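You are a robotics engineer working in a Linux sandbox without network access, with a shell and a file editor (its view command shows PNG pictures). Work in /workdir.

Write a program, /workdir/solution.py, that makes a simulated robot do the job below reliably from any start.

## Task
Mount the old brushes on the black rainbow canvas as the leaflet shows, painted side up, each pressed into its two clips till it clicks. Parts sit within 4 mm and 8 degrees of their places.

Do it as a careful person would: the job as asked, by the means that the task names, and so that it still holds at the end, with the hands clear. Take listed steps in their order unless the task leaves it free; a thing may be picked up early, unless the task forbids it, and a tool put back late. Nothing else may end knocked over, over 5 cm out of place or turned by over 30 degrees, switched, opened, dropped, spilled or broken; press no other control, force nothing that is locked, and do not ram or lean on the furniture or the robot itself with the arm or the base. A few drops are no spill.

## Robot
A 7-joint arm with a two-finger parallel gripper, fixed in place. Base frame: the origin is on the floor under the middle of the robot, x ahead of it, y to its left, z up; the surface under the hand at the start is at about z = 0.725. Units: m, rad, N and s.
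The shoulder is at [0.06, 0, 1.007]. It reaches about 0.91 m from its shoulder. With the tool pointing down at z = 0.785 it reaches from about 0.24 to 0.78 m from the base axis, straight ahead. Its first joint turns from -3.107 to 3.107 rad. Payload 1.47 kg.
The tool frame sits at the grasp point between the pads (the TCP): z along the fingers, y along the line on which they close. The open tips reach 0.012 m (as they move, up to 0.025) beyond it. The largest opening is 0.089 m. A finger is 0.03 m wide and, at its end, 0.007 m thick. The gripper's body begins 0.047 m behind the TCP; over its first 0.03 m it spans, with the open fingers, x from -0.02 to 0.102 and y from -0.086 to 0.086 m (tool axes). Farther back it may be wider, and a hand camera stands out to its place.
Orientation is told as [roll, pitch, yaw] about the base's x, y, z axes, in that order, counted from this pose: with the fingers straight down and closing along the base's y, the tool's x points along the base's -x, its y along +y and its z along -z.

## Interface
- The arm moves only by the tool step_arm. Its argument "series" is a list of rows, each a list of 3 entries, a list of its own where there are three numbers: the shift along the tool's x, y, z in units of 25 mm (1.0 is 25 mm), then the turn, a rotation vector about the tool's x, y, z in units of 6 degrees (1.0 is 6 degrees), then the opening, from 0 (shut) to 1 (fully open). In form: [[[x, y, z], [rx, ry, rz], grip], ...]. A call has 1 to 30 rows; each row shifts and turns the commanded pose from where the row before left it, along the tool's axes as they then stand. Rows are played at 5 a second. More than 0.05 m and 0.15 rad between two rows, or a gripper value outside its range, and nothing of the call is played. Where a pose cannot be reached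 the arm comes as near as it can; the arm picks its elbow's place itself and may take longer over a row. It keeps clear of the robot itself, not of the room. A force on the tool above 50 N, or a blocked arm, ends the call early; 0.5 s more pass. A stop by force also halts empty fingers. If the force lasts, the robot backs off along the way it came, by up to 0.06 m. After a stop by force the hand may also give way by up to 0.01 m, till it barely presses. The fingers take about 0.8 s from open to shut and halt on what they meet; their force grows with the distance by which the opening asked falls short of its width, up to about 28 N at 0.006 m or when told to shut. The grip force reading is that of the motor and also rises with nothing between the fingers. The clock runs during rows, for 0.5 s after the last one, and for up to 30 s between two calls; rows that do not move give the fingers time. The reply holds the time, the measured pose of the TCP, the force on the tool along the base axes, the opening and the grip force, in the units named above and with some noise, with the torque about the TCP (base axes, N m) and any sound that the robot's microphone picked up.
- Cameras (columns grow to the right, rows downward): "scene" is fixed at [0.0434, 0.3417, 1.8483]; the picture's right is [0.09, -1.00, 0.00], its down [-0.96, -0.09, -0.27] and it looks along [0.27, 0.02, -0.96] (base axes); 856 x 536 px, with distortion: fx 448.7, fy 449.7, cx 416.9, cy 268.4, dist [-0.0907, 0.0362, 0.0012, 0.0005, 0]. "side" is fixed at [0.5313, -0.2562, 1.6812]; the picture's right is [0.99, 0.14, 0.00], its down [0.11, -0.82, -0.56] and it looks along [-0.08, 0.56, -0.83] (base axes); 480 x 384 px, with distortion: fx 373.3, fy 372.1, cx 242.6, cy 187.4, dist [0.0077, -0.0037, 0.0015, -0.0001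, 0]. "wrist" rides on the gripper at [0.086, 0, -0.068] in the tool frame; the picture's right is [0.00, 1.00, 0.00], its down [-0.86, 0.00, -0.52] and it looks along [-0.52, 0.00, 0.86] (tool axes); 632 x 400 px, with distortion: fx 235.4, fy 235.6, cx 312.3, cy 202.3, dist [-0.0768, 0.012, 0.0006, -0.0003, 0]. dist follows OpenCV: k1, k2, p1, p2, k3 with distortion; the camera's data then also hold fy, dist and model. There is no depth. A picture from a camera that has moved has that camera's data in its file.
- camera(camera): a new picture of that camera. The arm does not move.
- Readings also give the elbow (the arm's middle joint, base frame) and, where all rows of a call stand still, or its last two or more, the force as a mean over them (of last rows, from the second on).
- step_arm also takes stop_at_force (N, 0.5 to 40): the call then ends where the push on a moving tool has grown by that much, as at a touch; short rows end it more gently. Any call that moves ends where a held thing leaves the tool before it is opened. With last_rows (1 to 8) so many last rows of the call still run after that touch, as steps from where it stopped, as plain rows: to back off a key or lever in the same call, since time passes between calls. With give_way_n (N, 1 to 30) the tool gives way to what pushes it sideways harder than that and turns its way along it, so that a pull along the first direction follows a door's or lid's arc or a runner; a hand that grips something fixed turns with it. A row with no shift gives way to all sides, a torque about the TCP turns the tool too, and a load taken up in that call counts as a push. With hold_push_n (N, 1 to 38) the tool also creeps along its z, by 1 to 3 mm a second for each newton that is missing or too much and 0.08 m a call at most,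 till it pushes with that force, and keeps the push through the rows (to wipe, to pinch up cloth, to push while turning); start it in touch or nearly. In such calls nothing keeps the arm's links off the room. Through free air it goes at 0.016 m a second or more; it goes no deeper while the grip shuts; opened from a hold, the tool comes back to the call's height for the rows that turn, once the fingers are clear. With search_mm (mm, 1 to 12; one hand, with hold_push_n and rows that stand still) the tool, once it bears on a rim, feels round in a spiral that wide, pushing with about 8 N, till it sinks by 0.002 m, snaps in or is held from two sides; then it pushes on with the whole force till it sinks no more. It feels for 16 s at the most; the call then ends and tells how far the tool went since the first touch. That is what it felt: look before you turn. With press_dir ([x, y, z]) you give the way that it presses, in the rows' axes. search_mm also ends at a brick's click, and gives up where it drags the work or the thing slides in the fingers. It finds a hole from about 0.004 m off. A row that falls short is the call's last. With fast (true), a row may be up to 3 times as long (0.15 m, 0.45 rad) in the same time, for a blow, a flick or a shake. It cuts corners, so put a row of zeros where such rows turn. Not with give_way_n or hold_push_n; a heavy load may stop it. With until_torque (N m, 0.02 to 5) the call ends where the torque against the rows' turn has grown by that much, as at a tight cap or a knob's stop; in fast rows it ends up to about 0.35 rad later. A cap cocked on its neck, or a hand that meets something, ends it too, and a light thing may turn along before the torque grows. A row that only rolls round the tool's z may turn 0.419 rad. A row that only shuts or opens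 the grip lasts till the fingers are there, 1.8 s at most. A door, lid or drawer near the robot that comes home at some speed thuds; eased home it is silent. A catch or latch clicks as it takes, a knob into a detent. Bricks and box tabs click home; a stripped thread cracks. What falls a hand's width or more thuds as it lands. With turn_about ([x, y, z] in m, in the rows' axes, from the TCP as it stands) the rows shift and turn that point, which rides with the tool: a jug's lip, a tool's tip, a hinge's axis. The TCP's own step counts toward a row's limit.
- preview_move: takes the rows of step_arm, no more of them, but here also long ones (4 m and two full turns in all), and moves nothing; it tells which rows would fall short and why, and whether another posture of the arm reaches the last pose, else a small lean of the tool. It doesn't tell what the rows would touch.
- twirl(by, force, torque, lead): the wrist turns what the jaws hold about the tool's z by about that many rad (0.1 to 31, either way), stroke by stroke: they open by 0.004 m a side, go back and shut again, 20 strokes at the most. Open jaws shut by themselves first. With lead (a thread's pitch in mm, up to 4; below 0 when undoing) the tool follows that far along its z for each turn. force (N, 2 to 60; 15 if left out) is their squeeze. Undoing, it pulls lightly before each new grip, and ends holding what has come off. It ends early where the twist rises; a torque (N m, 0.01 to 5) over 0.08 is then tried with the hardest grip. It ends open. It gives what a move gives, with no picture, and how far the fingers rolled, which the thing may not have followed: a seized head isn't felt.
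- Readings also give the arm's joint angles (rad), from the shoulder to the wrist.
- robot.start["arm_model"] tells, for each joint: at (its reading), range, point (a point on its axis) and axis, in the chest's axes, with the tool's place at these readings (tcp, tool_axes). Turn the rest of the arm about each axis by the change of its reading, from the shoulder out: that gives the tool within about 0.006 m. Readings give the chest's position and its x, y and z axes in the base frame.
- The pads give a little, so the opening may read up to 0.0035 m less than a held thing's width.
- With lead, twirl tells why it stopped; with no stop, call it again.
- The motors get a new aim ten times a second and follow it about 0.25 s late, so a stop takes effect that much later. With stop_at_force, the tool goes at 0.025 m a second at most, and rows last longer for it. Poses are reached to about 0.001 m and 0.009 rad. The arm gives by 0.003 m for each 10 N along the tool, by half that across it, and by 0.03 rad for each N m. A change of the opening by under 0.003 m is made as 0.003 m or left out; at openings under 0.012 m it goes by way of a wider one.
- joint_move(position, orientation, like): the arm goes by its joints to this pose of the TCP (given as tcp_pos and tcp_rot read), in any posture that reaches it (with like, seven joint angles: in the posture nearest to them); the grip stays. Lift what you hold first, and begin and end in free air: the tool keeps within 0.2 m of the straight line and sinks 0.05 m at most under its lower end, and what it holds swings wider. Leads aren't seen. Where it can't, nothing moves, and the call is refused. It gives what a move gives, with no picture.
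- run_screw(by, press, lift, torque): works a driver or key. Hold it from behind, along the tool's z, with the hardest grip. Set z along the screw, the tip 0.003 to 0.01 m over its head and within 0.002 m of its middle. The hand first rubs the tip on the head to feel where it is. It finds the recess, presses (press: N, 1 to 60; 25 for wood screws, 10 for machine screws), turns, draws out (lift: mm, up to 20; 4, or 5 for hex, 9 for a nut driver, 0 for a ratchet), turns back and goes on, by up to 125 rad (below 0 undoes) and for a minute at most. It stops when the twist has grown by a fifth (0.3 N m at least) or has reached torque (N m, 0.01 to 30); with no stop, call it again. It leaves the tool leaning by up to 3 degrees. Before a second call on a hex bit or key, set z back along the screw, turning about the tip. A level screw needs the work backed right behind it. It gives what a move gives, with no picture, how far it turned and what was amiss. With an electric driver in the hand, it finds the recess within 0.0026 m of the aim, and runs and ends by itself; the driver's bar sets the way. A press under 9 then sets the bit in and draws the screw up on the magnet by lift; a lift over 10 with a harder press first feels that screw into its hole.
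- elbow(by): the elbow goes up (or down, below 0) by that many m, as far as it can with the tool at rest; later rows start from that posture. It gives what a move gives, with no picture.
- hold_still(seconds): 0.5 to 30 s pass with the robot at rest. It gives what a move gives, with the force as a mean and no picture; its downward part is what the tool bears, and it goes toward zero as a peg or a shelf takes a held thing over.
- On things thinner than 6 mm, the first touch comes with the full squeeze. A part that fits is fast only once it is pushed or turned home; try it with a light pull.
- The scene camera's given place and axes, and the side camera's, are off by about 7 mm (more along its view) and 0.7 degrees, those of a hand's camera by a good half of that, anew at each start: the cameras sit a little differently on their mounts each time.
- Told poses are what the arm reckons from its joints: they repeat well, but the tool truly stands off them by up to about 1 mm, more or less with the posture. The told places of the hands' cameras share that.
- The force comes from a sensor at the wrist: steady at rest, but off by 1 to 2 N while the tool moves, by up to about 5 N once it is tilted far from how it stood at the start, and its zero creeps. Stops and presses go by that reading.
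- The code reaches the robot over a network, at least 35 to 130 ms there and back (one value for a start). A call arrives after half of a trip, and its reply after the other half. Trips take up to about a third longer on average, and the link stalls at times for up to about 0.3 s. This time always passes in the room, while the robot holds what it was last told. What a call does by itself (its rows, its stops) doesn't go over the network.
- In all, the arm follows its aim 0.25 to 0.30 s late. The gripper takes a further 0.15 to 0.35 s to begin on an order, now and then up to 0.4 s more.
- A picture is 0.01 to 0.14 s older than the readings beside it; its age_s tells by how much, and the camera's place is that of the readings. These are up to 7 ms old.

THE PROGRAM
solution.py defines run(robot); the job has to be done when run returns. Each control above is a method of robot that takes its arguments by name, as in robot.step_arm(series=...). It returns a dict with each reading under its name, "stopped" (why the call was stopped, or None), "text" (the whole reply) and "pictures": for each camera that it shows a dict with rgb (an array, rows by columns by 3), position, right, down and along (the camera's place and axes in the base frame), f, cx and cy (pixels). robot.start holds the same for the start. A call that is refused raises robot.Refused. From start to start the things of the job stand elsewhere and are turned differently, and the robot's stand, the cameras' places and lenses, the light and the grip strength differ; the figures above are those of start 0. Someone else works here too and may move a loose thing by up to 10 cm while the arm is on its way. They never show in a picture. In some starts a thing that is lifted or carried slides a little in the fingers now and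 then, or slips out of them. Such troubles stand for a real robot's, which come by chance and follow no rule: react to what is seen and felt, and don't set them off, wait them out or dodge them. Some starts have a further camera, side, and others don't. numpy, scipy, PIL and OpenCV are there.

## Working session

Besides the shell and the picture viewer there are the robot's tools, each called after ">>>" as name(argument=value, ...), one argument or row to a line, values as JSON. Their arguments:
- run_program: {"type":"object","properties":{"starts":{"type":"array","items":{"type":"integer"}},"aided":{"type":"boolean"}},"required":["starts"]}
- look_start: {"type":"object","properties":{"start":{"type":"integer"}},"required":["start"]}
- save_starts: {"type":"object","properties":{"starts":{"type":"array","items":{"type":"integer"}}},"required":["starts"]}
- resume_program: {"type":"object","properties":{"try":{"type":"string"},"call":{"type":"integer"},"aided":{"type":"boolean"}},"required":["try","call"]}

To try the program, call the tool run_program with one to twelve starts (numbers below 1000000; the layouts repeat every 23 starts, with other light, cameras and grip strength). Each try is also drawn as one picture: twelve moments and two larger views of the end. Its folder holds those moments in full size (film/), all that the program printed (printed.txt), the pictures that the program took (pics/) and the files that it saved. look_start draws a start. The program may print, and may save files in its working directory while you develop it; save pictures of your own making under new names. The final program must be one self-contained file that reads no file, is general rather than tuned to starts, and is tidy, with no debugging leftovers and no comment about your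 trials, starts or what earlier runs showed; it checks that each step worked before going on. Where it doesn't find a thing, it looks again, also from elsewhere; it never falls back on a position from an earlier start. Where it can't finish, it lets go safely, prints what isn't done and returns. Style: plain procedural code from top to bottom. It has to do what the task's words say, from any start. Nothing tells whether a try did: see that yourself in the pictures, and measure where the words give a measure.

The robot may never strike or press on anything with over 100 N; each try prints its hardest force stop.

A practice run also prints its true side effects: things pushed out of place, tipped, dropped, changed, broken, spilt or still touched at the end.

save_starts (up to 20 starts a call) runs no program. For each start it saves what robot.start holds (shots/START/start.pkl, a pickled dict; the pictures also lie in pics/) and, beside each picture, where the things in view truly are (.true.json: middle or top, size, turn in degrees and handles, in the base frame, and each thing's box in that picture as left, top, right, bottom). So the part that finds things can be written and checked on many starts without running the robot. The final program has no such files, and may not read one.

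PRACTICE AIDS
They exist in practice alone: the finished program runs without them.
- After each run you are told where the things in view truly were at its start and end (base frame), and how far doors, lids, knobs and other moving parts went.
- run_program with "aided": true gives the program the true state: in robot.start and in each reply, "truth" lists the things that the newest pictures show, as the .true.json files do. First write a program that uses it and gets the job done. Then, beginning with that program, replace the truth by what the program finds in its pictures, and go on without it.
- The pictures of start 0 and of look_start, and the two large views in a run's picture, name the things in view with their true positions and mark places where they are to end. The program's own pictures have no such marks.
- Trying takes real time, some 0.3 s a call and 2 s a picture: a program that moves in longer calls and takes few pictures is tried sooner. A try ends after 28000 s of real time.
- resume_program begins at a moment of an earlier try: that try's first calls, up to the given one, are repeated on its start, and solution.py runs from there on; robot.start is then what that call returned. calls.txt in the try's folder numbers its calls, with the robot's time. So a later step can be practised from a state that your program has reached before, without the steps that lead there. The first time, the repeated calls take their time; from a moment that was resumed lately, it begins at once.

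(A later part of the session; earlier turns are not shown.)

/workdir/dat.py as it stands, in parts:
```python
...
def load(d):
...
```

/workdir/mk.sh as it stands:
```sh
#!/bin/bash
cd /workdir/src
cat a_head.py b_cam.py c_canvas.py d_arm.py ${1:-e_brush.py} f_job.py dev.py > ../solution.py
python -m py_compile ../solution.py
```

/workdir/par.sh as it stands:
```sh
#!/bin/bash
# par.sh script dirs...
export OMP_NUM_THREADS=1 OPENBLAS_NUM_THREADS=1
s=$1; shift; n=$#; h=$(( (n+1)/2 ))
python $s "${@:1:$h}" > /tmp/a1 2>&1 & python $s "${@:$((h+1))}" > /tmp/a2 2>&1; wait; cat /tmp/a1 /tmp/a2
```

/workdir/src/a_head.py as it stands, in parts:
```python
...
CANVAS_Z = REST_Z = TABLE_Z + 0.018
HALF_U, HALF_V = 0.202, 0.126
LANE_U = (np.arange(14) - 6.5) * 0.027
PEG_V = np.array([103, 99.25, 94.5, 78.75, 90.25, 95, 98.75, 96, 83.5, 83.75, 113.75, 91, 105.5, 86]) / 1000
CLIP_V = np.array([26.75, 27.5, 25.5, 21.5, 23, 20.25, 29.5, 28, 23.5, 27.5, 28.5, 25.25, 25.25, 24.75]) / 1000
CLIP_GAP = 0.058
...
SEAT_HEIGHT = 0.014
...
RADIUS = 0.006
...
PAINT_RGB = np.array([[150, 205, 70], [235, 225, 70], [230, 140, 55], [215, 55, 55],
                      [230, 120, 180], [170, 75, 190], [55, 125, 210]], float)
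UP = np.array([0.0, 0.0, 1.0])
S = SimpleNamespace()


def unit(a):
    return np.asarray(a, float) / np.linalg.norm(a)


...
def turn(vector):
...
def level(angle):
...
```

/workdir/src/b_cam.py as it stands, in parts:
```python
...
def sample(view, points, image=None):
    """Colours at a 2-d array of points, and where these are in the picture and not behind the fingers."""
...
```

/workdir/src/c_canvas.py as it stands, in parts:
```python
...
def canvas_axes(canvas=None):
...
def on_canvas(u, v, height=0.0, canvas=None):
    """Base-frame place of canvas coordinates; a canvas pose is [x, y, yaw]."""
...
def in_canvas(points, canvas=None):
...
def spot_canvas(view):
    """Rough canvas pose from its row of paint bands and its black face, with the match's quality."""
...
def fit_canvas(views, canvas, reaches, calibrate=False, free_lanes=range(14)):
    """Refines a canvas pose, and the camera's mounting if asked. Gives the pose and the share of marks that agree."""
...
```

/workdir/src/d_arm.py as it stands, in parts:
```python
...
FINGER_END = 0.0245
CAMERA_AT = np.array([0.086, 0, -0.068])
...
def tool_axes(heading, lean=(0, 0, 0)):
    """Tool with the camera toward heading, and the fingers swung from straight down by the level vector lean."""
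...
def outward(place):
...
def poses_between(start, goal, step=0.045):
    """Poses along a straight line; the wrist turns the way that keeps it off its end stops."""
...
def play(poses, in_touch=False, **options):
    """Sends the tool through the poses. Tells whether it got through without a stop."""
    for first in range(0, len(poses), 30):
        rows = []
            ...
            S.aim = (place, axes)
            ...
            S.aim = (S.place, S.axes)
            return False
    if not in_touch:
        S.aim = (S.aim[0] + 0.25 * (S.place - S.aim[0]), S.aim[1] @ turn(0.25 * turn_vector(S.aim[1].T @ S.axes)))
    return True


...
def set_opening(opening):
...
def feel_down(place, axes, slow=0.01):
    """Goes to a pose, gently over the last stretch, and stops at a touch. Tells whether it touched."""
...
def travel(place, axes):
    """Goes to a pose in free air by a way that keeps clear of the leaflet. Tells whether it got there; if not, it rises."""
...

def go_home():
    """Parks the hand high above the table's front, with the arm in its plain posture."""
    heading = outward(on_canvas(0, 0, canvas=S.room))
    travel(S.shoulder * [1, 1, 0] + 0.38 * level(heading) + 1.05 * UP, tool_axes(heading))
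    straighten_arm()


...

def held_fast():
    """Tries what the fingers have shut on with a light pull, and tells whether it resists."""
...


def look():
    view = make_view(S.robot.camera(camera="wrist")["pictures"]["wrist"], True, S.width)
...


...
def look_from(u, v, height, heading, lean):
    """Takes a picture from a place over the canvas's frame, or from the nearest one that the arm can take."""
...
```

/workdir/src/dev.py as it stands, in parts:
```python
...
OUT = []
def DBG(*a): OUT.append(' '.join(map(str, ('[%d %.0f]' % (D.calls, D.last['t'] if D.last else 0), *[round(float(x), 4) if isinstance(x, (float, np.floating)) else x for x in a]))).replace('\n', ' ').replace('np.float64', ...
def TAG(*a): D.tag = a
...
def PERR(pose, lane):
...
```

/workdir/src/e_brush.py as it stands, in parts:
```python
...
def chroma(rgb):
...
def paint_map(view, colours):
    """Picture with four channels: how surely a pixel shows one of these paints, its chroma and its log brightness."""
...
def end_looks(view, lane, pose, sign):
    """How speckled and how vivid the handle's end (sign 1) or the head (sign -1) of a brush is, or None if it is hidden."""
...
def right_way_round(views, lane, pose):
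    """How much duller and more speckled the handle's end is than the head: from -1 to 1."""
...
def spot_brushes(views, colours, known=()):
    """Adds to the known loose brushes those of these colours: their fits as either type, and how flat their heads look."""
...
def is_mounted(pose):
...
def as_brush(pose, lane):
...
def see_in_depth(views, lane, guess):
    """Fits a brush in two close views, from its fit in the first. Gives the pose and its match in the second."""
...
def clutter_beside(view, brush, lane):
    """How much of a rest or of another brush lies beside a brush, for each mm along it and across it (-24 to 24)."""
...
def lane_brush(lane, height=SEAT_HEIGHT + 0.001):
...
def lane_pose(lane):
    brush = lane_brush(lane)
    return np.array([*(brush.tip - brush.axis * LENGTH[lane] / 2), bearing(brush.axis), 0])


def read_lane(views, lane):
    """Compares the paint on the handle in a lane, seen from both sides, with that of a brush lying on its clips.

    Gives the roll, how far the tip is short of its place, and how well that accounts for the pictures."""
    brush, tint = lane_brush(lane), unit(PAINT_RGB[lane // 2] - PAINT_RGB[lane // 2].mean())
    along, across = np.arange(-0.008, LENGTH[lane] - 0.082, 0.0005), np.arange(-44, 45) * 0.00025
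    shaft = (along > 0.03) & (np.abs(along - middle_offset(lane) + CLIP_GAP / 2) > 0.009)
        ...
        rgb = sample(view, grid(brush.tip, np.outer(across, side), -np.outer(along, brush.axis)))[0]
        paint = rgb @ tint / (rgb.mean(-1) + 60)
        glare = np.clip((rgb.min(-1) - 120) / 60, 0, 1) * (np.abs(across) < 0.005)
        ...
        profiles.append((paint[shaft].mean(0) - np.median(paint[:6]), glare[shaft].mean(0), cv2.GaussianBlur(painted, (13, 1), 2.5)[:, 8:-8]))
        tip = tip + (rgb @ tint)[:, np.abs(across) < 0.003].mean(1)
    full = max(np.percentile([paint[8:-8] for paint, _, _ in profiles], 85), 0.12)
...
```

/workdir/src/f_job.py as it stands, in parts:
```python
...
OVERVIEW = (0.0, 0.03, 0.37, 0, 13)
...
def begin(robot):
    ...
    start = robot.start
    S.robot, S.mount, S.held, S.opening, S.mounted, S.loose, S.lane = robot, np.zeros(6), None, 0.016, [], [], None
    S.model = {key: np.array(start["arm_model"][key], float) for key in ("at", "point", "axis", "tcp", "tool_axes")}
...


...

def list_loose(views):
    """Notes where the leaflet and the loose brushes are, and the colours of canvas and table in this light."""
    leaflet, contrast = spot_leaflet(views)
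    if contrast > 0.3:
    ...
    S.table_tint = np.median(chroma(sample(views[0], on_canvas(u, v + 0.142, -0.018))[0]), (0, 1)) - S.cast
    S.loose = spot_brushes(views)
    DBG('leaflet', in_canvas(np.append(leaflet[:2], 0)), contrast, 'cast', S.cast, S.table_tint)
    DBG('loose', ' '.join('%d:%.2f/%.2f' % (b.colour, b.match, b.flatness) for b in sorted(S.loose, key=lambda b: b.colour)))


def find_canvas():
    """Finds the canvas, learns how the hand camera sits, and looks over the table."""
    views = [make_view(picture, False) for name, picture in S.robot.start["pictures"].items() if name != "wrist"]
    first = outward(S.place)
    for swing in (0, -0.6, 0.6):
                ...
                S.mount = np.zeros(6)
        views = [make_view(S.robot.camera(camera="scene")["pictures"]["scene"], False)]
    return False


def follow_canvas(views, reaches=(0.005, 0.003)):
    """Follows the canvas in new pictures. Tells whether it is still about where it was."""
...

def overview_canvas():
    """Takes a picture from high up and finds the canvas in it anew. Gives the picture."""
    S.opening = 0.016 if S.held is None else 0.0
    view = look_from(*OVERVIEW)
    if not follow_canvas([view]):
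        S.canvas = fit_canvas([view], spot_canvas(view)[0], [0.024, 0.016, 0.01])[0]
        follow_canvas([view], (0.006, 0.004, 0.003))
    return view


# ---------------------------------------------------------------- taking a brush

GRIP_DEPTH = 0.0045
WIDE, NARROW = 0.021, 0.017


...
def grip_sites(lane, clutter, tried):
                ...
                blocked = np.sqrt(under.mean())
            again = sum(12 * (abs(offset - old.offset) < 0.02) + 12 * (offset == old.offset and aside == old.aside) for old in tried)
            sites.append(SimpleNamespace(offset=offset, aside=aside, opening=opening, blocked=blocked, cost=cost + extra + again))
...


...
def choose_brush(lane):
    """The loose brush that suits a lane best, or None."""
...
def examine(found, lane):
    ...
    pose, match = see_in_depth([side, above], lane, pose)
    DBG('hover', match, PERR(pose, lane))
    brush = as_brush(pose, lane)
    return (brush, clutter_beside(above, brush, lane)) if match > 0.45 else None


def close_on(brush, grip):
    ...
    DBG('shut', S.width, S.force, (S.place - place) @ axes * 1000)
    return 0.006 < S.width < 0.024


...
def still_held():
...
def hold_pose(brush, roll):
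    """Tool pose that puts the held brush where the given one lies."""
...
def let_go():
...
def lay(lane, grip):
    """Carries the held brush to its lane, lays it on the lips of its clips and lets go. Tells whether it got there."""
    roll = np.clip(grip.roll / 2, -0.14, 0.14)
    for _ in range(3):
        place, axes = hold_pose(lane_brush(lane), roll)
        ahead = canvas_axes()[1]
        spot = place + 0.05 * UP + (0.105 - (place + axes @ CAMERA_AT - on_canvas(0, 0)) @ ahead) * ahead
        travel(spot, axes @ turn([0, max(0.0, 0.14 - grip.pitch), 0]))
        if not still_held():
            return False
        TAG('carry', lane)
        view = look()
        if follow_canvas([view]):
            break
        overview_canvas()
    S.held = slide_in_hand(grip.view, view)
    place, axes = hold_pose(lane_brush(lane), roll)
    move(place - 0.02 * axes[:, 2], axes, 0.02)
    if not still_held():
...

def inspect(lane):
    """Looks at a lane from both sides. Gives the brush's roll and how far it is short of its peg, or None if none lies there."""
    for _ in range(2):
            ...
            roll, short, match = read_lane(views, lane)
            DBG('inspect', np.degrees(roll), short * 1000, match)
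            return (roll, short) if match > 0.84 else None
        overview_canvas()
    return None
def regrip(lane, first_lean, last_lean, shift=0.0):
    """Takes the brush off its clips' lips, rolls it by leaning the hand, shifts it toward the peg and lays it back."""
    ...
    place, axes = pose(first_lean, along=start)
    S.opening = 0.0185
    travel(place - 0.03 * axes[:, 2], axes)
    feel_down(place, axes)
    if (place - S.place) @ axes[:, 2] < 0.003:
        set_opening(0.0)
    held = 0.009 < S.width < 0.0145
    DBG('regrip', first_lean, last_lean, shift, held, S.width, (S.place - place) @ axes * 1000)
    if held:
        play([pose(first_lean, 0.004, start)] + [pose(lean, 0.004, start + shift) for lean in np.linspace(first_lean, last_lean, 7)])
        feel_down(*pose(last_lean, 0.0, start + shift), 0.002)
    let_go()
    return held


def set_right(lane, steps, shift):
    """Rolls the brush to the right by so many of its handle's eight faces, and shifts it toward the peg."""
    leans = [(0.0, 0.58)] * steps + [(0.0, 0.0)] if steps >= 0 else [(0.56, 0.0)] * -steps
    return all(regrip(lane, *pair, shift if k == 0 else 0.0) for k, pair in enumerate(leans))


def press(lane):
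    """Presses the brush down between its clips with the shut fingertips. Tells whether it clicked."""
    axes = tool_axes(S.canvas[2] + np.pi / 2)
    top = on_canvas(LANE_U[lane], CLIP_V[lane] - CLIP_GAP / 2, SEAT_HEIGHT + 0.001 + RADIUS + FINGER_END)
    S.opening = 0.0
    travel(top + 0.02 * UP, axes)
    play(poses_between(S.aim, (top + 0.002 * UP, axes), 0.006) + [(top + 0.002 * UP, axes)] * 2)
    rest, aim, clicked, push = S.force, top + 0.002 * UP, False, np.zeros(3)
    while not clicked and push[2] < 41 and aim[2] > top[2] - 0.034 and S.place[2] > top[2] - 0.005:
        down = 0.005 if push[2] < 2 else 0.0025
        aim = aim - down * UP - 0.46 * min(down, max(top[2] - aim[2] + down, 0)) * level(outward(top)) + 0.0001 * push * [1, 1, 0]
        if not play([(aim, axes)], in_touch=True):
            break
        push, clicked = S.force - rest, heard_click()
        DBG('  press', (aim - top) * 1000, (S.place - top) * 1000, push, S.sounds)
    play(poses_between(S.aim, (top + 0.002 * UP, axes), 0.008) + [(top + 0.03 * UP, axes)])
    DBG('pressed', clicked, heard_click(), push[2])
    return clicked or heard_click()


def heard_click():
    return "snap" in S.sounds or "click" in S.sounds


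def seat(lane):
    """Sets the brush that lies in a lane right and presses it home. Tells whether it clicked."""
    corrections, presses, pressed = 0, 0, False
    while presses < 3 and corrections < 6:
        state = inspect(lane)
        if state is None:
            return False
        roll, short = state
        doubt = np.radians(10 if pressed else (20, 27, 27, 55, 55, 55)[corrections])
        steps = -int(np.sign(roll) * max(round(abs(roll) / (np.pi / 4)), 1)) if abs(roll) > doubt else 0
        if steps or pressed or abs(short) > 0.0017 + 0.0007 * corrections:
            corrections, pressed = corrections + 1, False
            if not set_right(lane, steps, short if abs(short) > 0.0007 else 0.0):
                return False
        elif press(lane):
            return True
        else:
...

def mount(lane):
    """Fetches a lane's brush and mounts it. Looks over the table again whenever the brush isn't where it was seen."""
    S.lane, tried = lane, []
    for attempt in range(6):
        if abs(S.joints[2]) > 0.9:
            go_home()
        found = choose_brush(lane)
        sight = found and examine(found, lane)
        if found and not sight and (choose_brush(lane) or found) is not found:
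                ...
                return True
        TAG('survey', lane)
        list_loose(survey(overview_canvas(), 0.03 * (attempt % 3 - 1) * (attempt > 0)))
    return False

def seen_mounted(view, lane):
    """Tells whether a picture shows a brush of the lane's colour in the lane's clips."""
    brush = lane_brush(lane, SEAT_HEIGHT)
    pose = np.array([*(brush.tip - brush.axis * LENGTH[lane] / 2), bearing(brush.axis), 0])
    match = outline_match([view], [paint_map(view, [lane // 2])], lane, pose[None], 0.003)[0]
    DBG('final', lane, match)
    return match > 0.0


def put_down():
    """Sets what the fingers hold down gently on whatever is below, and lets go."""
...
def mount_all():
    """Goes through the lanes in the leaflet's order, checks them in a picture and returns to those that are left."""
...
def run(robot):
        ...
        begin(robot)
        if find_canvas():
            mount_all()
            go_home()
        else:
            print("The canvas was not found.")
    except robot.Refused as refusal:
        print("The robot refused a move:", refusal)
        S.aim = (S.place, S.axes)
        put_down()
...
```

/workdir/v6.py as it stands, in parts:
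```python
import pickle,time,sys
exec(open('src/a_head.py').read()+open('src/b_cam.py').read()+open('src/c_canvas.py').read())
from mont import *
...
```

```bash
cd /workdir && python - <<'EOF'
p='src/d_arm.py'; s=open(p).read()
old=s[s.index("def held_fast"):s.index("def look():")]
new='''def held_fast(free_force):
    """Tries what the fingers have shut on with a light pull. Tells whether it resists, and then eases off again."""
    grip = S.aim
    play([(S.place + 0.004 * UP, grip[1])] * 4, in_touch=True)
    DBG('  pull', free_force, S.force)
    if S.force[2] > free_force[2] - 1.2:
        return False
    play([grip] * 2, in_touch=True)
    return True


'''
s=s.replace(old,new)
open(p,'w').write(s)

p='src/f_job.py'; s=open(p).read()
def rep(a,b):
    global s
    assert s.count(a)==1,(s.count(a),a)
    s=s.replace(a,b)
rep("S.robot, S.mount, S.held, S.opening, S.mounted, S.loose, S.lane = robot, np.zeros(6), None, 0.016, [], [], None",
    "S.robot, S.mount, S.held, S.opening, S.clicked = robot, np.zeros(6), None, 0.016, False\n    S.mounted, S.loose, S.lane, S.setbacks = [], [], None, 0")
rep('''    S.loose = spot_brushes(views)
''','''    S.loose = spot_brushes(views, range(7))
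    for colour in range(7):
        if sum(lane // 2 == colour for lane in S.mounted) + sum(brush.colour == colour for brush in S.loose) < 2:
            S.loose = spot_brushes(views, [colour], S.loose)
''')
old=s[s.index("def overview_canvas"):s.index("# ---------------------------------------------------------------- taking a brush")]
rep(old,'''def overview_canvas():
    """Takes a picture from high up and finds the canvas in it anew, if need be from elsewhere. Gives the picture."""
    S.opening, last = 0.016 if S.held is None else 0.0, S.canvas
    for aside in (0.0, -0.1, 0.1):
        view = look_from(OVERVIEW[0] + aside, *OVERVIEW[1:])
        if follow_canvas([view]):
            return view
        S.canvas = fit_canvas([view], spot_canvas(view)[0], [0.024, 0.016, 0.01])[0]
        if follow_canvas([view], (0.006, 0.004, 0.003)) and np.all(np.abs(in_canvas(on_canvas(0, 0), S.room)) < 0.2):
            return view
        S.canvas = last
    raise GiveUp("The canvas is no longer to be found on the table.")


''')
rep("again = sum(12 * (abs(offset - old.offset) < 0.02) + 12 * (offset == old.offset and aside == old.aside) for old in tried)",
    "again = sum(25 * np.exp(-abs(offset - old.offset) / 0.03) + 12 * (offset == old.offset and aside == old.aside) for old in tried)")
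rep('''    S.opening = 0.0
    travel(*spot)
    TAG''','''    S.opening = 0.0
    travel(*spot)
    TAG''')
rep('''    DBG('hover', match, PERR(pose, lane))
    brush = as_brush(pose, lane)
    return (brush, clutter_beside(above, brush, lane)) if match > 0.45 else None
''','''    DBG('hover', match, PERR(pose, lane), right_way_round([side, above], lane, pose))
    if right_way_round([side, above], lane, pose) < -0.1:
        pose, match = see_in_depth([side, above], lane, pose * [1, 1, 1, 1, -1] + [0, 0, 0, np.pi, 0])
    brush = as_brush(pose, lane)
    return (brush, clutter_beside(above, brush, lane)) if match > 0.45 and not is_mounted(pose) else None
''')
rep('''        return False
    feel_down(place, axes)
    short =''','''        return False
    free_force = S.force
    feel_down(place, axes)
    short =''')
rep('''    return 0.006 < S.width < 0.024
''','''    over_canvas = np.all(np.abs(in_canvas(place)[:2]) < [HALF_U + 0.02, HALF_V + 0.02]) and place[2] > CANVAS_Z + FINGER_END - 0.003
    return 0.006 < S.width < 0.024 and not (over_canvas and held_fast(free_force))
''')
old=s[s.index("    roll = np.clip(grip.roll / 2"):s.index("    S.held = slide_in_hand")]
rep(old,'''    roll = np.clip(grip.roll / 2, -0.14, 0.14)
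    for _ in range(4):
        place, axes = hold_pose(lane_brush(lane), roll)
        ahead = canvas_axes()[1]
        spot = place + 0.05 * UP + (0.105 - (place + axes @ CAMERA_AT - on_canvas(0, 0)) @ ahead) * ahead
        arrived = travel(spot, axes @ turn([0, max(0.0, 0.14 - grip.pitch), 0]))
        if not still_held():
            return False
        TAG('carry', lane)
        view = look()
        if arrived and follow_canvas([view]):
            break
        overview_canvas()
    else:
        raise GiveUp("The lane can't be reached with the brush.")
''')
rep('''    if not still_held():
        return False
    touched = feel_down''','''    if not still_held():
        return False
    S.clicked = False
    touched = feel_down''')
rep('''"""Looks at a lane from both sides. Gives the brush's roll and how far it is short of its peg, or None if none lies there."""''',
'''"""Looks at a lane from both sides. Gives the brush's roll and how far it is short of its peg.

    Gives None if no brush lies there with its speckled handle toward the peg."""''')
rep('''            DBG('inspect', np.degrees(roll), short * 1000, match)
            return (roll, short) if match > 0.84 else None
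''','''            speckle = np.mean([(end_looks(view, lane, lane_pose(lane), 1) or [0.02])[0] for view in views])
            DBG('inspect', np.degrees(roll), short * 1000, match, speckle)
            return (roll, short) if match > 0.85 and (speckle > 0.011 or abs(roll) > 1.7) else None
''')
old=s[s.index("    S.opening = 0.0185"):s.index("def set_right")]
rep(old,'''    S.opening = 0.0185
    if not travel(place - 0.03 * axes[:, 2], axes):
        return False
    free_force = S.force
    feel_down(place, axes)
    if (place - S.place) @ axes[:, 2] < 0.003:
        set_opening(0.0)
    held = 0.009 < S.width < 0.0145
    DBG('regrip', first_lean, last_lean, shift, held, S.width, (S.place - place) @ axes * 1000)
    if held and (S.clicked or held_fast(free_force)):
        S.clicked = True
    elif held:
        play([pose(lean, 0.004, start + shift) for lean in np.linspace(first_lean, last_lean, 7)])
        feel_down(*pose(last_lean, 0.0, start + shift), 0.002)
    let_go()
    return held


''')
rep("return all(regrip(lane, *pair, shift if k == 0 else 0.0) for k, pair in enumerate(leans))",
    "return all(S.clicked or regrip(lane, *pair, shift if k == 0 else 0.0) for k, pair in enumerate(leans))")
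old=s[s.index("def press(lane)"):s.index("def mount(lane)")]
rep(old,'''def press(lane):
    """Presses the brush down between its clips with the shut fingertips, until it clicks or clearly won't."""
    axes = tool_axes(S.canvas[2] + np.pi / 2)
    top = on_canvas(LANE_U[lane], CLIP_V[lane] - CLIP_GAP / 2, SEAT_HEIGHT + 0.001 + RADIUS + FINGER_END)
    S.opening = 0.0
    if not travel(top + 0.02 * UP, axes):
        return
    free_force, aim = S.force, top + 0.002 * UP
    play(poses_between(S.aim, (aim, axes), 0.006) + [(aim, axes)] * 2)
    rest, push = S.force, np.zeros(3)
    while not S.clicked and rest[2] < free_force[2] + 2.5 and push[2] < 41 and aim[2] > top[2] - 0.034 and S.place[2] > top[2] - 0.005:
        down = 0.005 if push[2] < 2 else 0.0025
        aim = aim - down * UP - 0.46 * min(down, max(top[2] - aim[2] + down, 0)) * level(outward(top)) + 0.0001 * push * [1, 1, 0]
        if not play([(aim, axes)], in_touch=True):
            break
        push = S.force - rest
        DBG('  press', (aim - top) * 1000, (S.place - top) * 1000, push, S.clicked)
    play(poses_between(S.aim, (top + 0.002 * UP, axes), 0.008) + [(top + 0.03 * UP, axes)])
    DBG('pressed', S.clicked, push[2], rest - free_force)


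def seat(lane):
    """Sets the brush that lies in a lane right and presses it home. Tells whether it clicked."""
    corrections, presses, pressed = 0, 0, False
    while not S.clicked and presses < 3 and corrections < 6:
        state = inspect(lane)
        if state is None:
            return False
        roll, short = state
        doubt = np.radians(10 if pressed else (20, 20, 27, 55, 55, 55)[corrections])
        steps = -int(np.sign(roll) * max(round(abs(roll) / (np.pi / 4)), 1)) if abs(roll) > doubt else 0
        if steps or pressed or abs(short) > 0.0017 + 0.0007 * corrections:
            corrections, pressed = corrections + 1, False
            if not set_right(lane, steps, short if abs(short) > 0.0007 else 0.0):
                return False
        else:
            press(lane)
            presses, pressed = presses + 1, True
    return S.clicked


''')
rep('''        TAG('survey', lane)
''','''        S.setbacks += 1
        if S.setbacks > 16:
            raise GiveUp("Too much has gone wrong to go on safely.")
        TAG('survey', lane)
''')
rep("for attempt in range(6):","for attempt in range(5):")
old=s[s.index("def seen_mounted"):s.index("def put_down")]
rep(old,'''def seen_mounted(view, lane):
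    """Tells whether a picture shows the lane's colour all along the line through its clips."""
    v = np.linspace(CLIP_V[lane] - CLIP_GAP, PEG_V[lane] - 0.045, 30)[None]
    paint, seen = sample(view, on_canvas(LANE_U[lane] + 0 * v, v, SEAT_HEIGHT), paint_map(view, [lane // 2]))
    DBG('final', lane, paint[seen][:, 0].mean(), seen.mean())
    return seen.mean() < 0.3 or paint[seen][:, 0].mean() > 0.25


''')
rep('''    except robot.Refused as refusal:
        print("The robot refused a move:", refusal)
''','''    except (GiveUp, robot.Refused) as trouble:
        print("Stopped:", trouble)
''')
rep('''            go_home()
        else:
            print("The canvas was not found.")
''','''            go_home()
''')
rep('''        if find_canvas():
            mount_all()
            go_home()
''','''        find_canvas()
        mount_all()
        go_home()
''')
rep('''                    list_loose(views)
                    return True
''','''                    list_loose(views)
                    return
''')
rep('''["scene"], False)]
    return False
''','''["scene"], False)]
    raise GiveUp("The canvas was not found.")
''')
open(p,'w').write(s)
p='src/a_head.py'; s=open(p).read()
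rep('''S = SimpleNamespace()
''','''S = SimpleNamespace()


class GiveUp(Exception):
    """The job can't go on safely."""
''')
open(p,'w').write(s)
EOF
./mk.sh; cat > v39.py <<'EOF'
from dat import *
for d in sys.argv[1:]:
    L=load(d);e=[e for e in L if e['tag'][0]=='end'][-1];S.canvas=e['canvas'];view=e['view']
    u, v = np.meshgrid(np.linspace(-0.2, 0.2, 41), np.linspace(0, 0.006, 4))
    S.cast = np.median(chroma(sample(view, on_canvas(u * 0.95, v + 0.116))[0]), (0, 1)) - np.float32([0, -0.035])
    M.OUT.clear();[seen_mounted(view,k) for k in range(14)];a=[o.split()[4][:4] for o in M.OUT]
    e=L[1];S.canvas=L[10]['canvas'];M.OUT.clear();[seen_mounted(e['view'],k) for k in range(14)]
    print(d,' '.join(a),'| empty max',max(float(o.split()[4]) for o in M.OUT))
EOF
./par.sh v39.py runs/016_start{25,34,35,36,39,40,42}
```

```text
runs/016_start25 0.99 1.0 1.0 1.0 0.78 0.67 1.0 1.0 0.94 0.95 0.99 1.0 1.0 1.0 | empty max 0.0124
runs/016_start34 1.0 0.96 1.0 0.99 0.62 0.54 1.0 1.0 0.91 0.88 0.99 1.0 1.0 1.0 | empty max 0.0046
runs/016_start35 1.0 1.0 1.0 1.0 1.0 0.99 1.0 1.0 1.0 1.0 1.0 1.0 1.0 1.0 | empty max 0.012
runs/016_start36 1.0 0.99 1.0 1.0 0.84 0.84 1.0 1.0 1.0 1.0 0.99 1.0 1.0 1.0 | empty max 0.0063
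runs/016_start39 1.0 0.99 0.99 0.99 0.53 0.33 1.0 1.0 0.98 0.99 0.99 1.0 1.0 1.0 | empty max 0.0148
runs/016_start40 1.0 1.0 1.0 1.0 0.97 0.97 1.0 1.0 1.0 1.0 1.0 1.0 1.0 1.0 | empty max 0.0046
runs/016_start42 0.87 0.80 0.95 0.83 0.30 0.23 1.0 1.0 0.89 0.94 0.98 0.99 1.0 1.0 | empty max 0.0098
```

```bash
cd /workdir && python - <<'EOF'
p='src/f_job.py'; s=open(p).read()
def rep(a,b):
    global s
    assert s.count(a)==1,(s.count(a),a)
    s=s.replace(a,b)
old=s[s.index("def seen_mounted"):s.index("def put_down")]
rep(old,'''def seen_mounted(view, lane):
    """Tells whether a picture shows the lane's colour along the line through its clips."""
    v = np.linspace(CLIP_V[lane] - CLIP_GAP, PEG_V[lane] - 0.045, 30)[None]
    rgb, seen = sample(view, on_canvas(LANE_U[lane] + 0 * v, v, SEAT_HEIGHT))
    DBG('final', lane, np.median(paint_strength(rgb, lane)[seen]), seen.mean())
    return seen.mean() < 0.3 or np.median(paint_strength(rgb, lane)[seen]) > 0.08


''')
rep('''        found = choose_brush(lane)
        sight =''','''        found, S.clicked = choose_brush(lane), False
        sight =''')
rep('''                return True
        S.setbacks''','''                return True
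        elif S.clicked and inspect(lane):
            return True
        S.setbacks''')
open(p,'w').write(s)
p='src/e_brush.py'; s=open(p).read()
rep('''def read_lane(''','''def paint_strength(rgb, lane):
    return rgb @ unit(PAINT_RGB[lane // 2] - PAINT_RGB[lane // 2].mean()) / (rgb.mean(-1) + 60)


def read_lane(''')
rep("    brush, tint = lane_brush(lane), unit(PAINT_RGB[lane // 2] - PAINT_RGB[lane // 2].mean())\n","    brush = lane_brush(lane)\n")
rep("paint = rgb @ tint / (rgb.mean(-1) + 60)","paint = paint_strength(rgb, lane)")
rep("tip = tip + (rgb @ tint)[:, np.abs(across) < 0.003].mean(1)","tip = tip + (paint * (rgb.mean(-1) + 60))[:, np.abs(across) < 0.003].mean(1)")
open(p,'w').write(s)
EOF
./mk.sh; ./par.sh v39.py runs/016_start{25,34,35,36,39,40,42}; cat > v40.py <<'EOF'
from dat import *
import time
for d in sys.argv[1:]:
    L=load(d);V=[e for e in L if e['tag'][0]=='survey'][:8];S.canvas=S.room=L[10]['canvas'];S.mounted=[];S.leaflet=None
    t=time.time();list_loose([e['view'] for e in V[1:8]]);print(d,M.OUT[-1],time.time()-t)
EOF
./par.sh v40.py runs/016_start{25,42}
```

```text
runs/016_start25 0.33 0.33 0.33 0.30 0.37 0.36 0.50 0.51 0.16 0.17 0.26 0.27 0.40 0.43 | empty max 0.0267
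runs/016_start34 0.35 0.33 0.31 0.30 0.37 0.36 0.49 0.48 0.14 0.12 0.24 0.25 0.37 0.39 | empty max 0.0075
runs/016_start35 0.34 0.34 0.39 0.38 0.42 0.39 0.52 0.51 0.16 0.15 0.28 0.29 0.43 0.43 | empty max 0.068
runs/016_start36 0.30 0.29 0.30 0.28 0.35 0.34 0.45 0.46 0.16 0.15 0.26 0.27 0.42 0.42 | empty max 0.0676
runs/016_start39 0.33 0.32 0.33 0.29 0.38 0.35 0.47 0.48 0.12 0.14 0.24 0.25 0.33 0.34 | empty max 0.0182
runs/016_start40 0.36 0.36 0.48 0.47 0.51 0.51 0.61 0.60 0.28 0.28 0.23 0.25 0.36 0.38 | empty max 0.0135
runs/016_start42 0.30 0.29 0.25 0.20 0.30 0.29 0.41 0.40 0.08 0.09 0.24 0.25 0.35 0.37 | empty max 0.0268
runs/016_start25 [0 0] loose 0:0.76/-0.08 0:0.74/0.10 1:0.47/0.08 1:0.44/-0.06 2:0.83/0.13 2:0.59/-0.09 3:0.83/-0.07 3:0.82/0.14 4:0.71/0.13 4:0.38/-0.00 5:0.82/0.31 5:0.78/-0.27 6:0.93/-0.21 6:0.92/0.31 14.601476907730103
runs/016_start42 [0 0] loose 0:0.82/0.10 0:0.79/-0.10 1:0.59/0.11 1:0.53/-0.07 2:0.84/0.09 2:0.63/-0.17 3:0.94/0.18 3:0.93/-0.13 3:0.32/0.02 4:0.80/0.12 4:0.41/-0.03 5:0.84/0.23 5:0.84/-0.23 6:0.99/-0.20 6:0.95/0.33 6:0.35/0.10 16.17864418029785
```

```bash
cd /workdir && python - <<'EOF'
p='src/f_job.py'; s=open(p).read()
def rep(a,b):
    global s
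    assert s.count(a)==1,(s.count(a),a)
    s=s.replace(a,b)
old=s[s.index("def seen_mounted"):s.index("def put_down")]
rep(old,'''def seen_mounted(view, lane):
    """Tells whether a picture shows the lane's colour along the line through its clips."""
    v = np.linspace(CLIP_V[lane] - CLIP_GAP, PEG_V[lane] - 0.045, 30)[None]
    paint, seen = sample(view, on_canvas(LANE_U[lane] + 0 * v, v, SEAT_HEIGHT), paint_map(view, [lane // 2]))
    DBG('final', lane, paint[seen][:, 0].mean(), seen.mean())
    return seen.mean() < 0.3 or paint[seen][:, 0].mean() > 0.06


''')
open(p,'w').write(s)
p='src/e_brush.py'; s=open(p).read()
rep('''def paint_strength(rgb, lane):
    return rgb @ unit(PAINT_RGB[lane // 2] - PAINT_RGB[lane // 2].mean()) / (rgb.mean(-1) + 60)


''','')
rep("    brush = lane_brush(lane)\n    along, across","    brush, tint = lane_brush(lane), unit(PAINT_RGB[lane // 2] - PAINT_RGB[lane // 2].mean())\n    along, across")
rep("paint = paint_strength(rgb, lane)","paint = rgb @ tint / (rgb.mean(-1) + 60)")
rep("tip = tip + (paint * (rgb.mean(-1) + 60))[:, np.abs(across) < 0.003].mean(1)","tip = tip + (rgb @ tint)[:, np.abs(across) < 0.003].mean(1)")
open(p,'w').write(s)
EOF
./mk.sh; python -m pyflakes solution.py 2>&1 | head
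```

```text
python3.13: No module named pyflakes
```

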